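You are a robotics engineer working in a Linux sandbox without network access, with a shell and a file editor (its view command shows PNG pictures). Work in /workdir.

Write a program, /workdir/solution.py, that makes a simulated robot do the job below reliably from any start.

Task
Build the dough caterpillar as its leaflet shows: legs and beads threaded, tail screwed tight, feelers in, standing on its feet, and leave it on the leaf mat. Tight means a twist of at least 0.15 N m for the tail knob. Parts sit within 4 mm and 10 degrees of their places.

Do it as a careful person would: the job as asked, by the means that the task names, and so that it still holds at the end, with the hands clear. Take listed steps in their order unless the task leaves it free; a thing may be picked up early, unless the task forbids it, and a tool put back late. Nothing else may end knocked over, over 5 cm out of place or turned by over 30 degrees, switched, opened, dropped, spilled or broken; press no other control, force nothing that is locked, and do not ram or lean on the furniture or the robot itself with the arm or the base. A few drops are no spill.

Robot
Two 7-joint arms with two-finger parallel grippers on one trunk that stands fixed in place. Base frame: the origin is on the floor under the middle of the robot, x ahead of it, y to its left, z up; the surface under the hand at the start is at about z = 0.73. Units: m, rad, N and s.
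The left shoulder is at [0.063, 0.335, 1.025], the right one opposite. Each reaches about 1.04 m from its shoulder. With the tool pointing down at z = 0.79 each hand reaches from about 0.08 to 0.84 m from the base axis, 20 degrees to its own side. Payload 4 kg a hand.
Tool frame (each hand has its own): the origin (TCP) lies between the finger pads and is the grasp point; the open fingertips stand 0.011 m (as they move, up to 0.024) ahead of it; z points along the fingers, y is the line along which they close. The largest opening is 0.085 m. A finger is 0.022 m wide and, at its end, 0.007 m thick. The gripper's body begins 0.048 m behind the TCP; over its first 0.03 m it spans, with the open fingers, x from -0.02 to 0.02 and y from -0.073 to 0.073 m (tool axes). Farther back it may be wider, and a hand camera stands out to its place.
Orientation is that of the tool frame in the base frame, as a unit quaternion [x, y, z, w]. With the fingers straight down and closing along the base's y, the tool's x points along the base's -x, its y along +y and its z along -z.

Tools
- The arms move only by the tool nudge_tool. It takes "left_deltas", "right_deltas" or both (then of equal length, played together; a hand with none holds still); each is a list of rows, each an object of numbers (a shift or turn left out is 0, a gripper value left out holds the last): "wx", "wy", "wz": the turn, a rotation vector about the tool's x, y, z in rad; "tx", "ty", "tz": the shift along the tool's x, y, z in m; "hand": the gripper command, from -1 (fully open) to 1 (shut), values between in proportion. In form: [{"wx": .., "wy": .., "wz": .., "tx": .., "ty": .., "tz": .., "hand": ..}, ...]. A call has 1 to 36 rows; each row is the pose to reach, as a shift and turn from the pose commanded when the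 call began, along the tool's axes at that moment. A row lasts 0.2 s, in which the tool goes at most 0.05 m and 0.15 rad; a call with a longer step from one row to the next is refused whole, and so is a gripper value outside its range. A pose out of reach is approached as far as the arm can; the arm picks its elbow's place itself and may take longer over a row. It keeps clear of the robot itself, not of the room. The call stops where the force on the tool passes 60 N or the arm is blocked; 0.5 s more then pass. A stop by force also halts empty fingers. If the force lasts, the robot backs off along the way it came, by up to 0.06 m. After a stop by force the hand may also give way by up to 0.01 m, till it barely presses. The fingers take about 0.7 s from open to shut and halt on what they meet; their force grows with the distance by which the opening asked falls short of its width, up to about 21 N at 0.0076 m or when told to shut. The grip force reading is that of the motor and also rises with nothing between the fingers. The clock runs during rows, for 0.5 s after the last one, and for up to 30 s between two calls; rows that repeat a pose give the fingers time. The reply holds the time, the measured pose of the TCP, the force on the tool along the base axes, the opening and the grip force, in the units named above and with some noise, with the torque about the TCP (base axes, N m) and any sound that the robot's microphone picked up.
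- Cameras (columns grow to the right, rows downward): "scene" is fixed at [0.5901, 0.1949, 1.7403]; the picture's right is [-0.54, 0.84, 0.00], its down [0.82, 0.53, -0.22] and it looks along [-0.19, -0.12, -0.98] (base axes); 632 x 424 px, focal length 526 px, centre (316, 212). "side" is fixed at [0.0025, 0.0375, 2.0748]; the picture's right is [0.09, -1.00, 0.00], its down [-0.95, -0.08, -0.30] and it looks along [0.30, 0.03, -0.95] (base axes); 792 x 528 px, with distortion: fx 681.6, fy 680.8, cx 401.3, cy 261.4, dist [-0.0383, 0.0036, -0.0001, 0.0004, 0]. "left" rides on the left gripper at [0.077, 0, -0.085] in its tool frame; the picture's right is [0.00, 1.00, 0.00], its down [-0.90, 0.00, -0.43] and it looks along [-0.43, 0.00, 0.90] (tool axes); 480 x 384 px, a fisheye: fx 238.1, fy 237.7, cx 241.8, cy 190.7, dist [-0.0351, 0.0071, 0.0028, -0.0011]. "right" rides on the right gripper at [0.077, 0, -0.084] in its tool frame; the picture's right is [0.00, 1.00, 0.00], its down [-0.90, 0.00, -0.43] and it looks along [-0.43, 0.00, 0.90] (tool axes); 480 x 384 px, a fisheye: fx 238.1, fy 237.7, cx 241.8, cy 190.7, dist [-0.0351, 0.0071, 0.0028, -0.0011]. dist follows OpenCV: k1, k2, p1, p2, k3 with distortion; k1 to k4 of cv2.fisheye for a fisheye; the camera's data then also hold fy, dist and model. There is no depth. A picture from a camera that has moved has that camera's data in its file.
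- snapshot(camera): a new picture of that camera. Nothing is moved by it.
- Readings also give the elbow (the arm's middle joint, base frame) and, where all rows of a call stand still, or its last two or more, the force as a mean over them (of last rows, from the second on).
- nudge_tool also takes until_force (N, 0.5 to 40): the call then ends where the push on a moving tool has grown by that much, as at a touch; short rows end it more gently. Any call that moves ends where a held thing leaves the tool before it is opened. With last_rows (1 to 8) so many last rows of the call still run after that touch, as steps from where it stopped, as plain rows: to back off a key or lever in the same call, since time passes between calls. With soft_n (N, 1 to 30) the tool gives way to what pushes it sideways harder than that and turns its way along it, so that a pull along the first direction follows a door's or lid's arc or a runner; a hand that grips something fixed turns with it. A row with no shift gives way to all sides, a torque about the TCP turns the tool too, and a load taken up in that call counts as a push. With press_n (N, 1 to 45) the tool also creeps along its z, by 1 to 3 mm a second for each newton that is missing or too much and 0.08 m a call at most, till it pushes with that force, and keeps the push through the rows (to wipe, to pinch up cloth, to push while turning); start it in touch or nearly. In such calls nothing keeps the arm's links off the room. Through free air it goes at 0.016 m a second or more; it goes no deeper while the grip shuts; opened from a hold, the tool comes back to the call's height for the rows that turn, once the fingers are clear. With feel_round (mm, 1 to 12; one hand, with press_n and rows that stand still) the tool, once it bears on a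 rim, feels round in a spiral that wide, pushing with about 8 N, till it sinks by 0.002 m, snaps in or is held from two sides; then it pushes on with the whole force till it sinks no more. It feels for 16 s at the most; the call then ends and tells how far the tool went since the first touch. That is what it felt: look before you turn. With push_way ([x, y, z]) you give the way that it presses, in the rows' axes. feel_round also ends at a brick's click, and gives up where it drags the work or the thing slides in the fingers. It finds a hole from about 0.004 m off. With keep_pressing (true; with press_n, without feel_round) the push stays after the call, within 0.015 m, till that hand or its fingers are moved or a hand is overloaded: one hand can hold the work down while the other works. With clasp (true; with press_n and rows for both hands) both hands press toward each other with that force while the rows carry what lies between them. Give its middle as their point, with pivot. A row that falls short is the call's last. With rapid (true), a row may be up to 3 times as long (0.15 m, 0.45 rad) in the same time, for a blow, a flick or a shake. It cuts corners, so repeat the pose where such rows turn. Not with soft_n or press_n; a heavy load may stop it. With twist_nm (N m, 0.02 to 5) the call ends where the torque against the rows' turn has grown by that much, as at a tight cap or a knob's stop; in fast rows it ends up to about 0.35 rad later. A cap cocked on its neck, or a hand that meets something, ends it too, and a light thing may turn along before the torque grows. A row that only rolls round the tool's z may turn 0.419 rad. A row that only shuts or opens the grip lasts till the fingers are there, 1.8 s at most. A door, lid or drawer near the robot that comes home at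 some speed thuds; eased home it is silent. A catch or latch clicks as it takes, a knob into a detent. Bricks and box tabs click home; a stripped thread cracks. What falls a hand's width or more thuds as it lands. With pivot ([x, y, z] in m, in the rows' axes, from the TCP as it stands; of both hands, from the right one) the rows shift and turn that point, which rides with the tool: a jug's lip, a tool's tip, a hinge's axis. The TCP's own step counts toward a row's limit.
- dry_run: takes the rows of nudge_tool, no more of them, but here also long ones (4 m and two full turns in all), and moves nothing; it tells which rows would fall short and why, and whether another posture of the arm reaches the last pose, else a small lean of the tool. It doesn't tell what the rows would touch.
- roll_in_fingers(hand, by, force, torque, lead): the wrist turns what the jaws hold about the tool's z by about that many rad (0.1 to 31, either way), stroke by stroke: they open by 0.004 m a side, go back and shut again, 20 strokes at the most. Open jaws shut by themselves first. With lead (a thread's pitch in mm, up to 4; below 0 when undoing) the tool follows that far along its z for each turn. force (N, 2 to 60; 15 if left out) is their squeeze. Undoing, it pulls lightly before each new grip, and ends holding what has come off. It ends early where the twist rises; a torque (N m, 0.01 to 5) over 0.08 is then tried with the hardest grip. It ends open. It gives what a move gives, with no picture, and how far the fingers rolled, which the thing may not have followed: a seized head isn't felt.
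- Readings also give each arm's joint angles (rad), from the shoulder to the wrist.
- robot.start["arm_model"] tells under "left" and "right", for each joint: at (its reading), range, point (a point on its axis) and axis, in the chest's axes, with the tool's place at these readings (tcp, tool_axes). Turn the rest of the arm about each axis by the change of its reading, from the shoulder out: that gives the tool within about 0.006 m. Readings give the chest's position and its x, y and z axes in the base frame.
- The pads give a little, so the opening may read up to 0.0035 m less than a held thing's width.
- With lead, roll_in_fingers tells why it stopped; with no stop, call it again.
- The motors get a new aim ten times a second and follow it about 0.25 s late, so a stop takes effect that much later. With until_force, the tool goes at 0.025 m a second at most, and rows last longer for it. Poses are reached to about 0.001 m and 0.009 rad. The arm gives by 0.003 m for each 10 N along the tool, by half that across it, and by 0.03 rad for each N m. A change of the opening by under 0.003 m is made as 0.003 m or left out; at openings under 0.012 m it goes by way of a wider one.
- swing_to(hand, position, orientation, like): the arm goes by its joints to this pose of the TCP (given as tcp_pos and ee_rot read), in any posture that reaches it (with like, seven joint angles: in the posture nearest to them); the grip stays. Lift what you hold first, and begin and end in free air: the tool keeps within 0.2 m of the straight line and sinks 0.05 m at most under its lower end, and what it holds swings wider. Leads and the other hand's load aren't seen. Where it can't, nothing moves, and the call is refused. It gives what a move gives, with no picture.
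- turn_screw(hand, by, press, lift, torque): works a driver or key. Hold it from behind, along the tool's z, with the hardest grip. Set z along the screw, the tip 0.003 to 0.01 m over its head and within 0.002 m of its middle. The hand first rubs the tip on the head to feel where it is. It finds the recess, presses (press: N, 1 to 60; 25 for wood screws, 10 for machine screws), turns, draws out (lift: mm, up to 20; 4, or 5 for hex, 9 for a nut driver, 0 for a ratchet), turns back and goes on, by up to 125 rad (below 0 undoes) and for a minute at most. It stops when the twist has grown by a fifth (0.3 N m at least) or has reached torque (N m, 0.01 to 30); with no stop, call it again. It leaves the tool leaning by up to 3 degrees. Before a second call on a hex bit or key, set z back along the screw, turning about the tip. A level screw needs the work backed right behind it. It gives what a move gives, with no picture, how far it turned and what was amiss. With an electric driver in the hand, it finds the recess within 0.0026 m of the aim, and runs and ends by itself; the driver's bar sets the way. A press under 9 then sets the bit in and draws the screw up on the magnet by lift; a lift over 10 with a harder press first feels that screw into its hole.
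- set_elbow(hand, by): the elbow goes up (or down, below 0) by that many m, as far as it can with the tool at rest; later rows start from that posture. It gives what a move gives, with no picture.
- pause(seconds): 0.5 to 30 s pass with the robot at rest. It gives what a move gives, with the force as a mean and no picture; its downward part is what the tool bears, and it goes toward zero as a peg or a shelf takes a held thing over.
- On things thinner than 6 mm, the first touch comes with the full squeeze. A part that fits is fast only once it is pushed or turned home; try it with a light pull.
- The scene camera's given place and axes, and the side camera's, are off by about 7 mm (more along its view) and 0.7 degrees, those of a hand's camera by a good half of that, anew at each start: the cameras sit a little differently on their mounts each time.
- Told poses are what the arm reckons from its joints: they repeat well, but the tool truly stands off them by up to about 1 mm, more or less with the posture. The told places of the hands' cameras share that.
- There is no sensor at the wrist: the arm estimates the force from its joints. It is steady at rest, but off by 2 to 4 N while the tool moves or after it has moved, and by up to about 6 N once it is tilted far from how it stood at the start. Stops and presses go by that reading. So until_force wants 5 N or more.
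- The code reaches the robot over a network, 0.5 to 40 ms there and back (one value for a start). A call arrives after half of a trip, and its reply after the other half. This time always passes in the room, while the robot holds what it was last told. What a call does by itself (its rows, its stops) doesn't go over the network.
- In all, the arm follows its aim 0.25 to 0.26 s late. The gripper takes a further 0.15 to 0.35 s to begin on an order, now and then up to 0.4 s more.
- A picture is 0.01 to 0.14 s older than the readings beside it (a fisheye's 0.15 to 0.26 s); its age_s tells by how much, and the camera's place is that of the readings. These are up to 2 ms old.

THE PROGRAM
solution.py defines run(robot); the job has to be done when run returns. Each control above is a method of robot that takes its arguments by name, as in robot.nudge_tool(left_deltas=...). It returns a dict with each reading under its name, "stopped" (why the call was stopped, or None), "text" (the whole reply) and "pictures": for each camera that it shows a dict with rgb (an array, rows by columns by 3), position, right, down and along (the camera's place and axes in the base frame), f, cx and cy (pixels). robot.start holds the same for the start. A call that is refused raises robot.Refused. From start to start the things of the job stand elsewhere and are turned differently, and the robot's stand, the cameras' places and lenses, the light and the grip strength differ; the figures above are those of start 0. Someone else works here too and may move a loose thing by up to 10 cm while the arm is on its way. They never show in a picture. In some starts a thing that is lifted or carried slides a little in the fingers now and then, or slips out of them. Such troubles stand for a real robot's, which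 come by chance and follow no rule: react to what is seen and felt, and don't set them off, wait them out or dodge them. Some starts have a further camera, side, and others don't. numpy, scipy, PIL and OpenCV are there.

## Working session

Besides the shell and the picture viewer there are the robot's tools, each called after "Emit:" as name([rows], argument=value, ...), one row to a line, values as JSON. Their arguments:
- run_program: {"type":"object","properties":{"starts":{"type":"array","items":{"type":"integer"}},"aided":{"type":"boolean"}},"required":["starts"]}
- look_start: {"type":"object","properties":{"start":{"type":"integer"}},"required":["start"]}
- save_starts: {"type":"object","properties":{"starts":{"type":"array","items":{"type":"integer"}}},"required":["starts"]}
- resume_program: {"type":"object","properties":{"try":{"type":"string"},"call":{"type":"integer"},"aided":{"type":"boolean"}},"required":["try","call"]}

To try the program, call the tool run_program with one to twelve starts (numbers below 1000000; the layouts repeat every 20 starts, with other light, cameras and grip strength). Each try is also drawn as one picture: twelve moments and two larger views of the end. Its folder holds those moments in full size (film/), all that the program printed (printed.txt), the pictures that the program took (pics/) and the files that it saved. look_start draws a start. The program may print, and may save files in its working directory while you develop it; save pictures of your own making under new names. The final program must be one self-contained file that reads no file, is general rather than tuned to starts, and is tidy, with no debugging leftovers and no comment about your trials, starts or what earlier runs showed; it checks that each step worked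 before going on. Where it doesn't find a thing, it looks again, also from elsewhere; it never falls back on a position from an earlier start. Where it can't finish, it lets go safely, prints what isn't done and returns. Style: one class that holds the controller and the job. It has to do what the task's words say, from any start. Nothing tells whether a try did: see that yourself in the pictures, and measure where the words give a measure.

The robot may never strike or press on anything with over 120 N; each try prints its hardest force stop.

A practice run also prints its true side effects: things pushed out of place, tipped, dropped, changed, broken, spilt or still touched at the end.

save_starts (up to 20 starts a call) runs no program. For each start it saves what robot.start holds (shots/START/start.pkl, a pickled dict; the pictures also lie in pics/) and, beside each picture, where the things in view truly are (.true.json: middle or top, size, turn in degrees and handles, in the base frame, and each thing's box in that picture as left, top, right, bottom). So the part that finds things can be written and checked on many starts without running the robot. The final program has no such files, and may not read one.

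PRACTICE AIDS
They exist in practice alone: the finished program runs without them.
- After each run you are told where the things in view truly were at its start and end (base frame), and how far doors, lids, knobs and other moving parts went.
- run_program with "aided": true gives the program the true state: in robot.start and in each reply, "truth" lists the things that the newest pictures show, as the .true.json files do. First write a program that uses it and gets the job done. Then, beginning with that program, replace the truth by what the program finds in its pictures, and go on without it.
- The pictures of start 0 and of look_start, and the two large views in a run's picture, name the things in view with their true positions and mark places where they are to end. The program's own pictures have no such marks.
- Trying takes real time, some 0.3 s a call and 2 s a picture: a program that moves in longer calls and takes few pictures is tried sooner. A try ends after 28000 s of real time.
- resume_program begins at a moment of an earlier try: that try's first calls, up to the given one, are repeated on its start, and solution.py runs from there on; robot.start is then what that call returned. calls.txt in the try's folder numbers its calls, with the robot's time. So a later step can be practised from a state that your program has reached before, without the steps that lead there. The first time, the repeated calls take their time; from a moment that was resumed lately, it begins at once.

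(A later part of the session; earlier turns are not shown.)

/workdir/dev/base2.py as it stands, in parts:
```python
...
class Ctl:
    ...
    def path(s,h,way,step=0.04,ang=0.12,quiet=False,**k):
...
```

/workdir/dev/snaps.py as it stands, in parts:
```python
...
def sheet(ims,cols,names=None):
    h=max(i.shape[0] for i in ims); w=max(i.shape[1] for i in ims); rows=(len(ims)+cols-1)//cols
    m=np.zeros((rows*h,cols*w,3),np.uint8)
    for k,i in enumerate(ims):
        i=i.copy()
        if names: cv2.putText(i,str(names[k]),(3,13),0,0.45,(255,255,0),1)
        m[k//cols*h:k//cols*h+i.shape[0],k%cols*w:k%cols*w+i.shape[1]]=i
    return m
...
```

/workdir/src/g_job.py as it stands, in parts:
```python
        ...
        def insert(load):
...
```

View /workdir/runs/060_start68/film.png

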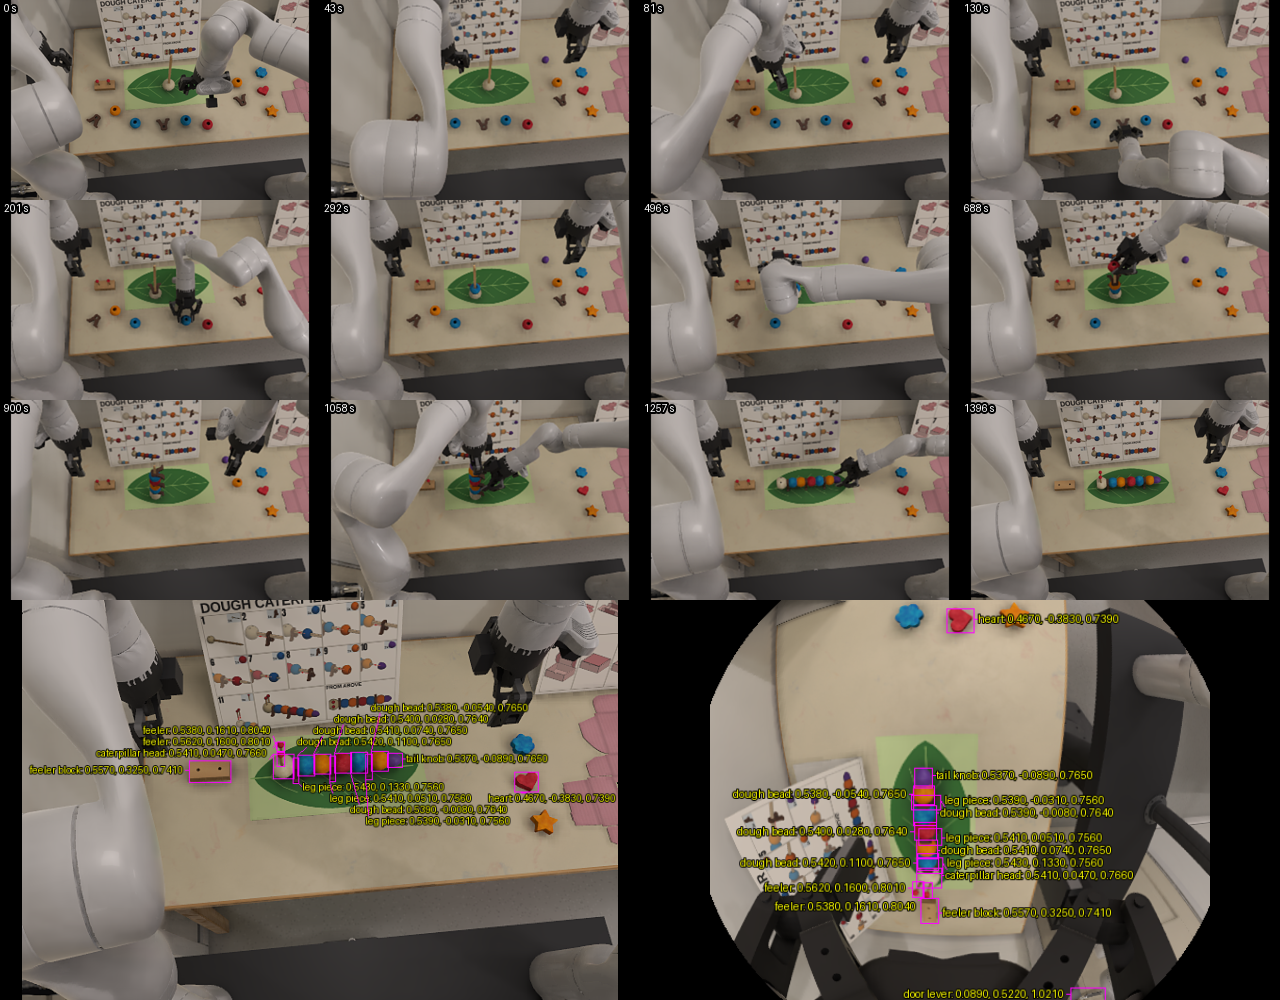

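View /workdir/runs/060_start71/film.png

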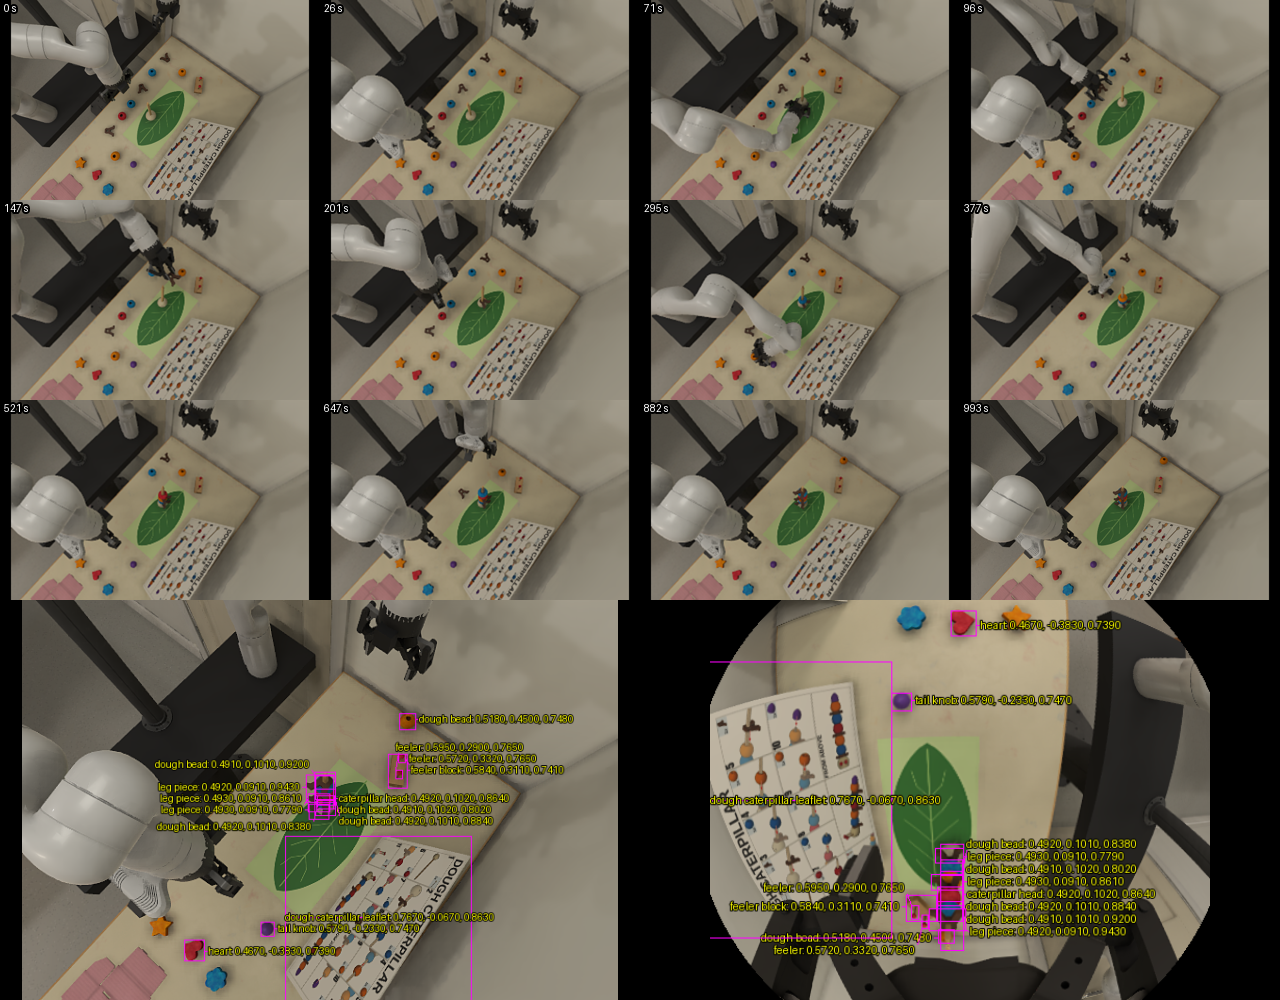

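```bash
cd /workdir; ls runs/060_start68/pics | sed -n '150,230p' | tr '\n' ' '; echo; ls runs/060_start68/pics/*.json | head -1 | xargs cat; echo; awk '$2>740 && $2<1010{printf "%s:%s:%s ", $1,$2,substr($4,1,2)}' runs/060_start68/calls.txt; cat dev/x59.py; cat dev/t72.py
```

```text
404_right.png 407_right.json 407_right.png 415_left.json 415_left.png 417_right.json 417_right.png 422_right.json 422_right.png 426_right.json 426_right.png 441_right.json 441_right.png 444_right.json 444_right.png 447_right.json 447_right.png 451_right.json 451_right.png 455_right.json 455_right.png 462_left.json 462_left.png 464_right.json 464_right.png 468_left.json 468_left.png 472_left.json 472_left.png 489_left.json 489_left.png 492_left.json 492_left.png 495_left.json 495_left.png 499_left.json 499_left.png 502_left.json 502_left.png 510_left.json 510_left.png 512_right.json 512_right.png 516_left.json 516_left.png 520_left.json 520_left.png 530_left.json 530_left.png 533_left.json 533_left.png 536_left.json 536_left.png 541_left.json 541_left.png 544_left.json 544_left.png 551_left.json 551_left.png 553_right.json 553_right.png 557_left.json 557_left.png 571_left.json 571_left.png 573_right.json 573_right.png 577_left.json 577_left.png 583_right.json 583_right.png 590_left.json 590_left.png 599_right.json 599_right.png 604_left.json 604_left.png 606_right.json 606_right.png 608_left.json 608_left.png 
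{"position": [0.3896, 0.4204, 1.1572], "right": [-0.0014, 1.0, -0.0001], "down": [0.9021, 0.0013, 0.4315], "along": [0.4315, 0.0005, -0.9021], "f": 238.1, "cx": 241.8, "cy": 190.7, "fy": 237.7, "dist": [-0.0351, 0.0071, 0.0028, -0.0011], "model": "fisheye", "age_s": 0.231}
443:740.2:pa 444:740.2:sn 445:741.9:nu 446:742.9:pa 447:742.9:sn 448:744.5:nu 449:745.5:pa 450:745.5:sn 451:746.5:nu 452:748.0:nu 453:749.0:pa 454:749.0:sn 455:751.4:nu 456:752.4:pa 457:752.4:sn 458:755.7:nu 459:756.8:nu 460:758.7:nu 461:762.0:nu 462:763.9:nu 463:764.9:pa 464:764.9:sn 465:765.9:pa 466:765.9:sn 467:775.3:nu 468:776.4:nu 469:777.4:pa 470:777.4:sn 471:779.3:nu 472:781.4:nu 473:782.4:pa 474:782.4:sn 475:783.2:nu 476:784.4:nu 477:785.4:pa 478:786.4:pa 479:787.4:pa 480:788.4:pa 481:794.5:nu 482:796.0:nu 483:797.0:pa 484:797.0:sn 485:798.8:nu 486:799.8:pa 487:799.8:sn 488:801.5:nu 489:802.5:pa 490:802.5:sn 491:803.6:nu 492:805.2:nu 493:806.2:pa 494:806.2:sn 495:808.7:nu 496:809.7:pa 497:809.7:sn 498:811.6:nu 499:812.7:nu 500:814.2:nu 501:817.3:nu 502:818.6:nu 503:819.6:pa 504:819.6:sn 505:820.6:pa 506:820.6:sn 507:825.3:nu 508:826.4:nu 509:827.4:pa 510:827.4:sn 511:828.2:nu 512:831.1:nu 513:832.4:nu 514:833.1:nu 515:837.8:nu 516:838.5:nu 517:839.6:nu 518:841.2:nu 519:845.9:nu 520:847.0:nu 521:848.3:nu 522:849.3:pa 523:849.3:sn 524:850.4:pa 525:850.4:sn 526:855.9:nu 527:856.6:nu 528:857.6:pa 529:857.6:sn 530:861.0:nu 531:861.6:nu 532:866.6:nu 533:867.3:nu 534:868.3:pa 535:868.3:sn 536:871.7:nu 537:872.4:nu 538:878.9:nu 539:882.2:nu 540:882.9:nu 541:883.9:pa 542:883.9:sn 543:888.8:nu 544:892.1:nu 545:892.8:nu 546:900.0:nu 547:903.4:nu 548:904.1:nu 549:905.1:pa 550:905.1:sn 551:910.0:nu 552:913.3:nu 553:914.0:nu 554:918.1:pa 555:918.1:sn 556:919.2:pa 557:919.2:sn 558:921.7:pa 559:921.7:sn 560:922.7:pa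 561:922.7:sn 562:934.0:nu 563:935.3:nu 564:936.3:pa 565:936.3:sn 566:937.6:nu 567:939.7:nu 568:940.7:pa 569:940.7:sn 570:941.5:nu 571:942.6:nu 572:943.6:pa 573:944.6:pa 574:945.6:pa 575:946.6:pa 576:947.8:nu 577:948.8:pa 578:949.8:pa 579:950.8:pa 580:951.8:pa 581:956.1:nu 582:958.0:nu 583:959.0:pa 584:959.0:sn 585:960.9:nu 586:961.9:pa 587:961.9:sn 588:963.7:nu 589:964.7:pa 590:964.7:sn 591:965.5:nu 592:967.0:nu 593:968.0:pa 594:968.0:sn 595:970.5:nu 596:971.5:pa 597:971.5:sn 598:972.9:nu 599:974.0:nu 600:975.6:nu 601:978.5:nu 602:980.9:nu 603:981.9:pa 604:981.9:sn 605:982.9:pa 606:982.9:sn 607:1002.3:nu 608:1003.4:nu 609:1004.4:pa 610:1004.4:sn 611:1005.8:nu 612:1007.9:nu 613:1008.9:pa 614:1008.9:sn 615:1009.6:nu def run(robot):
    global DEV
    import os
    start=int(os.getcwd().split('start')[-1])
    class D(Dev):
        def grip(self,hand,opening):
            return trial(hand) if 0.037<opening<0.042 else Dev.grip(self,hand,opening)
    DEV=b=D(robot); b.setbacks=0; b.truth=None
    b.survey(); A=39.7; cmd=lambda mm:1-2*mm/85
    def rd(hand):
        r=b.readings; return f"{r[hand+'_gripper_width']*1000:.1f}/{r[hand+'_finger_force']:.1f}{'!' if r['stopped'] else ''}"
    def g(hand,mm): Builder.grip(b,hand,mm*MM); return rd(hand)
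    def rows(hand,asks):
        n=len(asks)
        b.call('nudge_tool',**{hand+'_deltas':[dict(hand=cmd(a),tx=0.0002*((n-i)%2==0)) for i,a in enumerate(asks)]}); return rd(hand)
    def slow(hand):
        g(hand,42.9); b.call('pause',seconds=1.0); return g(hand,A)
    methods={'direct':(52,lambda h:g(h,A)),
     'dip1':(48,lambda h:rows(h,[A-3.2,A,A,A])),
     'dip2':(48,lambda h:rows(h,[A-3.2,A-3.2,A,A,A,A])),
     'dither':(48,lambda h:rows(h,[A-3.2,A,A-3.2,A,A,A])),
     'pecks':(48,lambda h:rows(h,[42.7,45.9,41.2,44.4,A,A])),
     'light':(52,lambda h:g(h,41)),
     'slow':(48,slow)}
    names=list(methods); b.k=start
    def trial(hand):
        b.k+=2
        for i in range(2*len(names)):
            name=names[(i+b.k)%len(names)]; o,f=methods[name]
            Builder.grip(b,hand,o*MM); t=b.readings['t']; first=f(hand); dt=b.readings['t']-t
            b.call('pause',seconds=0.5); log('##',kind,i,name,f'{dt:.2f}',first,rd(hand))
        Builder.grip(b,hand,0.064)
        raise KeyError
    for kind in ('blue','orange','red'):
        for pose in b.find_loose(kind):
            if pose[1,3]<-0.33: continue
            try: b.fetch(errand_to([moved(pose,LIFT*UP)],LIFT,kind,BEAD_GRIPS[0]),[pose])
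            except KeyError: pass
            except RuntimeError as e: log('ERR',e)
            b.rest()
exec(open('dev/lib.py').read())
import collections
W=collections.defaultdict(list)
fs=[f for f in sorted(glob.glob('runs/05[368]_start*/snap_*')) if 'survey' in f or 'fetch-' in f and 'pick_up' not in f]
r=np.random.default_rng(int(sys.argv[1])); fs=[fs[i] for i in r.permutation(len(fs))[:350]]
for f in fs:
    v=shot(f.split('/')[1],int(os.path.basename(f)[5:8]))
    if not v.truth or v.st.body is None: continue
    b=builder_of(v); lv=b.loose([v])[0]
    for kind,part in PARTS.items():
        for p in patches(lv,part.colour,TABLE+part.standing):
            for t in v.truth:
                if t['name']==NAMES[kind] and 'centre' in t and t['centre'][2]<0.77 and norm(np.array(t['centre'][:2])-p.middle[:2])<0.02 and abs(t['centre'][0]-b.body[0,3])+abs(t['centre'][1]-b.body[1,3])>0.05:
                    steep=unit(origin(v.pose)-p.middle)[2]
                    W[kind,steep>0.5].append((p.width/MM,f))
for k,w in sorted(W.items()):
    a=np.array([x for x,_ in w]); print(k,len(a),np.percentile(a,(0,2,10,50,90,98,100)).round(0),[ (round(x),f[5:26]) for x,f in sorted(w)[-3:]])
```

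```bash
cd /workdir; awk '$2>180 && $2<480{printf "%s:%s:%s ", $1,$2,substr($4,1,2)}' runs/060_start68/calls.txt; echo; ls runs/060_start68/pics | grep png | sed -n '1,75p' | tr '\n' ' '; cat dev/snaps.py; grep -h '##' runs/059_*/log.txt | head -60
```

```text
101:190.7:nu 102:191.8:nu 103:192.8:pa 104:192.8:sn 105:194.2:nu 106:196.3:nu 107:197.3:pa 108:197.3:sn 109:198.1:nu 110:199.2:nu 111:200.2:pa 112:201.2:pa 113:202.2:pa 114:203.2:pa 115:204.3:nu 116:205.3:pa 117:206.3:pa 118:207.3:pa 119:208.3:pa 120:213.0:nu 121:214.6:nu 122:215.6:pa 123:215.6:sn 124:217.5:nu 125:218.5:pa 126:218.5:sn 127:220.4:nu 128:221.4:pa 129:221.4:sn 130:222.4:nu 131:224.0:nu 132:225.0:pa 133:225.0:sn 134:227.4:nu 135:228.4:pa 136:228.4:sn 137:236.4:nu 138:237.7:nu 139:240.7:nu 140:243.6:nu 141:244.9:nu 142:245.9:pa 143:245.9:sn 144:246.9:pa 145:246.9:sn 146:262.0:nu 147:263.1:nu 148:264.1:pa 149:264.1:sn 150:265.3:nu 151:267.4:nu 152:268.4:pa 153:268.4:sn 154:269.2:nu 155:270.5:nu 156:271.5:pa 157:272.5:pa 158:273.5:pa 159:274.5:pa 160:276.4:nu 161:277.4:pa 162:278.4:pa 163:279.4:pa 164:280.4:pa 165:281.6:nu 166:285.3:nu 167:290.7:nu 168:291.8:nu 169:292.8:pa 170:292.8:sn 171:293.8:pa 172:293.8:sn 173:295.7:pa 174:295.7:sn 175:296.7:pa 176:296.7:sn 177:310.5:nu 178:311.6:nu 179:312.6:pa 180:312.6:sn 181:314.4:nu 182:319.5:nu 183:324.1:nu 184:325.8:nu 185:331.1:nu 186:334.3:nu 187:335.5:nu 188:336.5:pa 189:336.5:sn 190:337.5:pa 191:337.5:sn 192:339.6:pa 193:339.6:sn 194:340.7:pa 195:340.7:sn 196:373.0:nu 197:374.1:nu 198:375.1:pa 199:375.1:sn 200:376.4:nu 201:378.5:nu 202:379.5:pa 203:379.5:sn 204:380.3:nu 205:381.6:nu 206:382.6:pa 207:383.6:pa 208:384.6:pa 209:385.6:pa 210:386.5:nu 211:387.5:pa 212:388.5:pa 213:389.5:pa 214:390.5:pa 215:392.2:nu 216:393.1:nu 217:394.1:pa 218:394.1:sn 219:397.2:nu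 220:398.2:nu 221:399.5:nu 222:402.9:nu 223:405.1:nu 224:406.3:nu 225:407.3:pa 226:407.3:sn 227:408.3:pa 228:408.3:sn 229:418.9:nu 230:420.0:nu 231:421.0:pa 232:421.0:sn 233:422.2:nu 234:424.3:nu 235:425.3:pa 236:425.3:sn 237:426.0:nu 238:427.3:nu 239:428.4:pa 240:429.4:pa 241:430.4:pa 242:431.4:pa 243:433.1:nu 244:434.1:pa 245:435.1:pa 246:436.1:pa 247:437.1:pa 248:438.2:nu 249:441.7:nu 250:444.6:nu 251:445.9:nu 252:446.9:pa 253:446.9:sn 254:447.9:pa 255:447.9:sn 256:449.7:pa 257:449.7:sn 258:450.8:pa 259:450.8:sn 260:464.1:nu 261:470.0:nu 262:471.1:nu 263:472.1:pa 264:472.1:sn 265:473.6:nu 266:475.7:nu 267:476.7:pa 268:476.7:sn 269:477.4:nu 270:478.5:nu 271:479.5:pa 
000_left.png 000_right.png 000_scene.png 000_side.png 014_left.png 016_right.png 018_left.png 020_right.png 026_left.png 038_right.png 053_left.png 055_right.png 061_left.png 071_left.png 073_right.png 080_right.png 084_right.png 096_right.png 099_right.png 102_right.png 107_right.png 110_right.png 120_left.png 122_right.png 127_right.png 131_right.png 148_right.png 151_right.png 154_right.png 159_right.png 162_right.png 170_left.png 172_right.png 177_right.png 181_right.png 200_left.png 202_right.png 204_left.png 206_right.png 211_right.png 221_left.png 223_right.png 225_left.png 227_right.png 232_left.png 236_left.png 252_left.png 260_left.png 262_right.png 267_right.png 271_right.png 289_left.png 291_right.png 293_left.png 295_right.png 301_right.png 305_right.png 320_right.png 324_right.png 327_right.png 331_right.png 334_right.png 343_left.png 345_right.png 349_right.png 354_right.png 363_right.png 371_left.png 373_right.png 379_right.png 383_right.png 393_right.png 396_right.png 399_right.png 404_right.png import sys,glob,pickle,cv2,numpy as np
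def sheet(ims,cols,names=None):
    h=max(i.shape[0] for i in ims); w=max(i.shape[1] for i in ims); rows=(len(ims)+cols-1)//cols
    m=np.zeros((rows*h,cols*w,3),np.uint8)
    for k,i in enumerate(ims):
        i=i.copy()
        if names: cv2.putText(i,str(names[k]),(3,13),0,0.45,(255,255,0),1)
        m[k//cols*h:k//cols*h+i.shape[0],k%cols*w:k%cols*w+i.shape[1]]=i
    return m
def snap(run,n): return pickle.load(open(glob.glob(f'/workdir/runs/{run:03d}_*/snap_{n:03d}_*')[0],'rb'))
if __name__=='__main__':
    cols=int(sys.argv[1]); ims=[];names=[]
    for a in sys.argv[2:]:
        r,n=map(int,a.split(':')); ims.append(snap(r,n)[0]['rgb']); names.append(a)
    cv2.imwrite('/workdir/v/a.png',sheet(ims,cols,names)[...,::-1])
## blue 0 direct 1.10 39.2/4.6 38.7/2.9
## blue 1 dip1 1.70 38.1/4.0 38.1/3.1
## blue 2 dip2 2.60 38.5/0.0 40.0/1.0
## blue 3 dither 2.30 40.0/0.4 40.0/0.4
## blue 4 pecks 2.40 37.2/2.9 37.2/2.7
## blue 5 light 1.10 41.1/0.9 41.1/0.1
## blue 6 slow 3.80 33.7/12.2 41.1/0.2
## blue 7 direct 1.10 40.5/0.4 40.5/0.8
## blue 8 dip1 2.20 40.5/0.9 40.5/0.7
## blue 9 dip2 2.10 40.5/0.4 40.5/0.7
## blue 10 dither 2.10 40.0/0.3 40.0/1.1
## blue 11 pecks 2.30 40.5/0.8 40.5/0.5
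## blue 12 light 1.10 41.1/0.0 41.1/0.1
## blue 13 slow 3.80 40.5/1.1 40.5/1.1
## blue 0 dip2 2.80 40.5/1.2 40.5/2.0
## blue 1 dither 2.90 40.5/2.0 40.5/1.5
## blue 2 pecks 2.50 40.0/1.8 40.0/1.7
## blue 3 light 0.90 41.6/1.5 41.6/0.8
## blue 4 slow 3.30 40.0/1.5 40.5/2.2
## blue 5 direct 1.90 40.0/1.5 40.0/1.6
## blue 6 dip1 1.70 40.0/0.3 40.0/0.8
## blue 7 dip2 2.10 40.7/0.6 40.7/0.8
## blue 8 dither 2.10 40.7/0.2 40.5/0.2
## blue 9 pecks 2.30 39.6/1.0 39.6/0.5
## blue 10 light 1.30 40.7/0.6 40.7/0.6
## blue 11 slow 3.60 40.0/0.6 40.0/0.7
## blue 12 direct 1.90 46.4/1.7! 39.6/0.6
## blue 13 dip1 2.20 40.5/0.9 40.5/0.9
## orange 0 pecks 2.20 39.2/0.1 39.2/0.0
## orange 1 light 1.10 41.1/0.0 41.1/0.1
## orange 2 slow 3.60 39.2/0.1 39.2/0.0
## orange 3 direct 1.10 39.2/0.1 39.2/0.0
## orange 4 dip1 1.70 39.2/0.0 39.2/0.0
## orange 5 dip2 2.10 39.2/0.1 39.2/0.1
## orange 6 dither 1.90 40.5/0.1 40.5/0.0
## orange 7 pecks 2.10 39.6/0.0 39.6/0.0
## orange 8 light 0.90 41.6/0.1 41.6/0.0
## orange 9 slow 3.60 39.6/0.2 39.6/0.1
## orange 10 direct 1.10 39.6/0.1 39.6/0.0
## orange 11 dip1 1.70 39.6/0.0 39.6/0.0
## orange 12 dip2 2.10 39.6/0.0 39.6/0.0
## orange 13 dither 2.10 39.6/0.1 39.6/0.0
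## orange 0 slow 3.50 40.0/1.9 40.0/1.9
## orange 1 direct 2.10 40.0/2.0! 40.0/1.0
## orange 2 dip1 2.20 39.6/1.6 33.2/0.1
## orange 3 dip2 2.10 40.7/0.7 40.7/0.4
## orange 4 dither 2.10 40.5/1.0 40.5/1.2
## orange 5 pecks 2.30 39.6/0.9 39.6/0.8
## orange 6 light 1.10 40.7/0.2 40.7/0.3
## orange 7 slow 3.80 40.0/0.8 40.0/0.5
## orange 8 direct 1.30 35.2/15.2 40.7/0.1
## orange 9 dip1 2.20 40.5/0.6 40.7/0.8
## orange 10 dip2 2.10 40.5/0.3 40.7/1.3
## orange 11 dither 2.10 40.5/0.4 40.7/1.3
## orange 12 pecks 2.30 40.0/1.4 40.0/1.9
## orange 13 light 0.90 40.7/0.0 40.7/0.0
## red 0 dip1 2.40 40.7/2.5 40.5/1.7
## red 1 dip2 2.10 40.7/1.3 40.7/1.4
## red 2 dither 2.80 49.5/0.0 33.7/12.0
## red 3 pecks 2.50 40.0/0.4 40.0/0.6
```

```bash
cd /workdir; cat > dev/pp.py <<'EOF'
import sys,glob,cv2,numpy as np
sys.path.insert(0,'/workdir/dev')
from snaps import sheet
folder,cols=sys.argv[1],int(sys.argv[2]); ims=[];names=[]
for n in sys.argv[3:]:
    f=glob.glob(f'/workdir/runs/{folder}*/pics/{int(n):03d}_*.png')[0]; ims.append(cv2.imread(f)); names.append(f.split('/')[-1])
cv2.imwrite('/workdir/v/a.png',sheet(ims,cols,names))
EOF
python3 dev/pp.py 060_start68 3 177 181 202 211 267 271
```

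```text
(no output)
```

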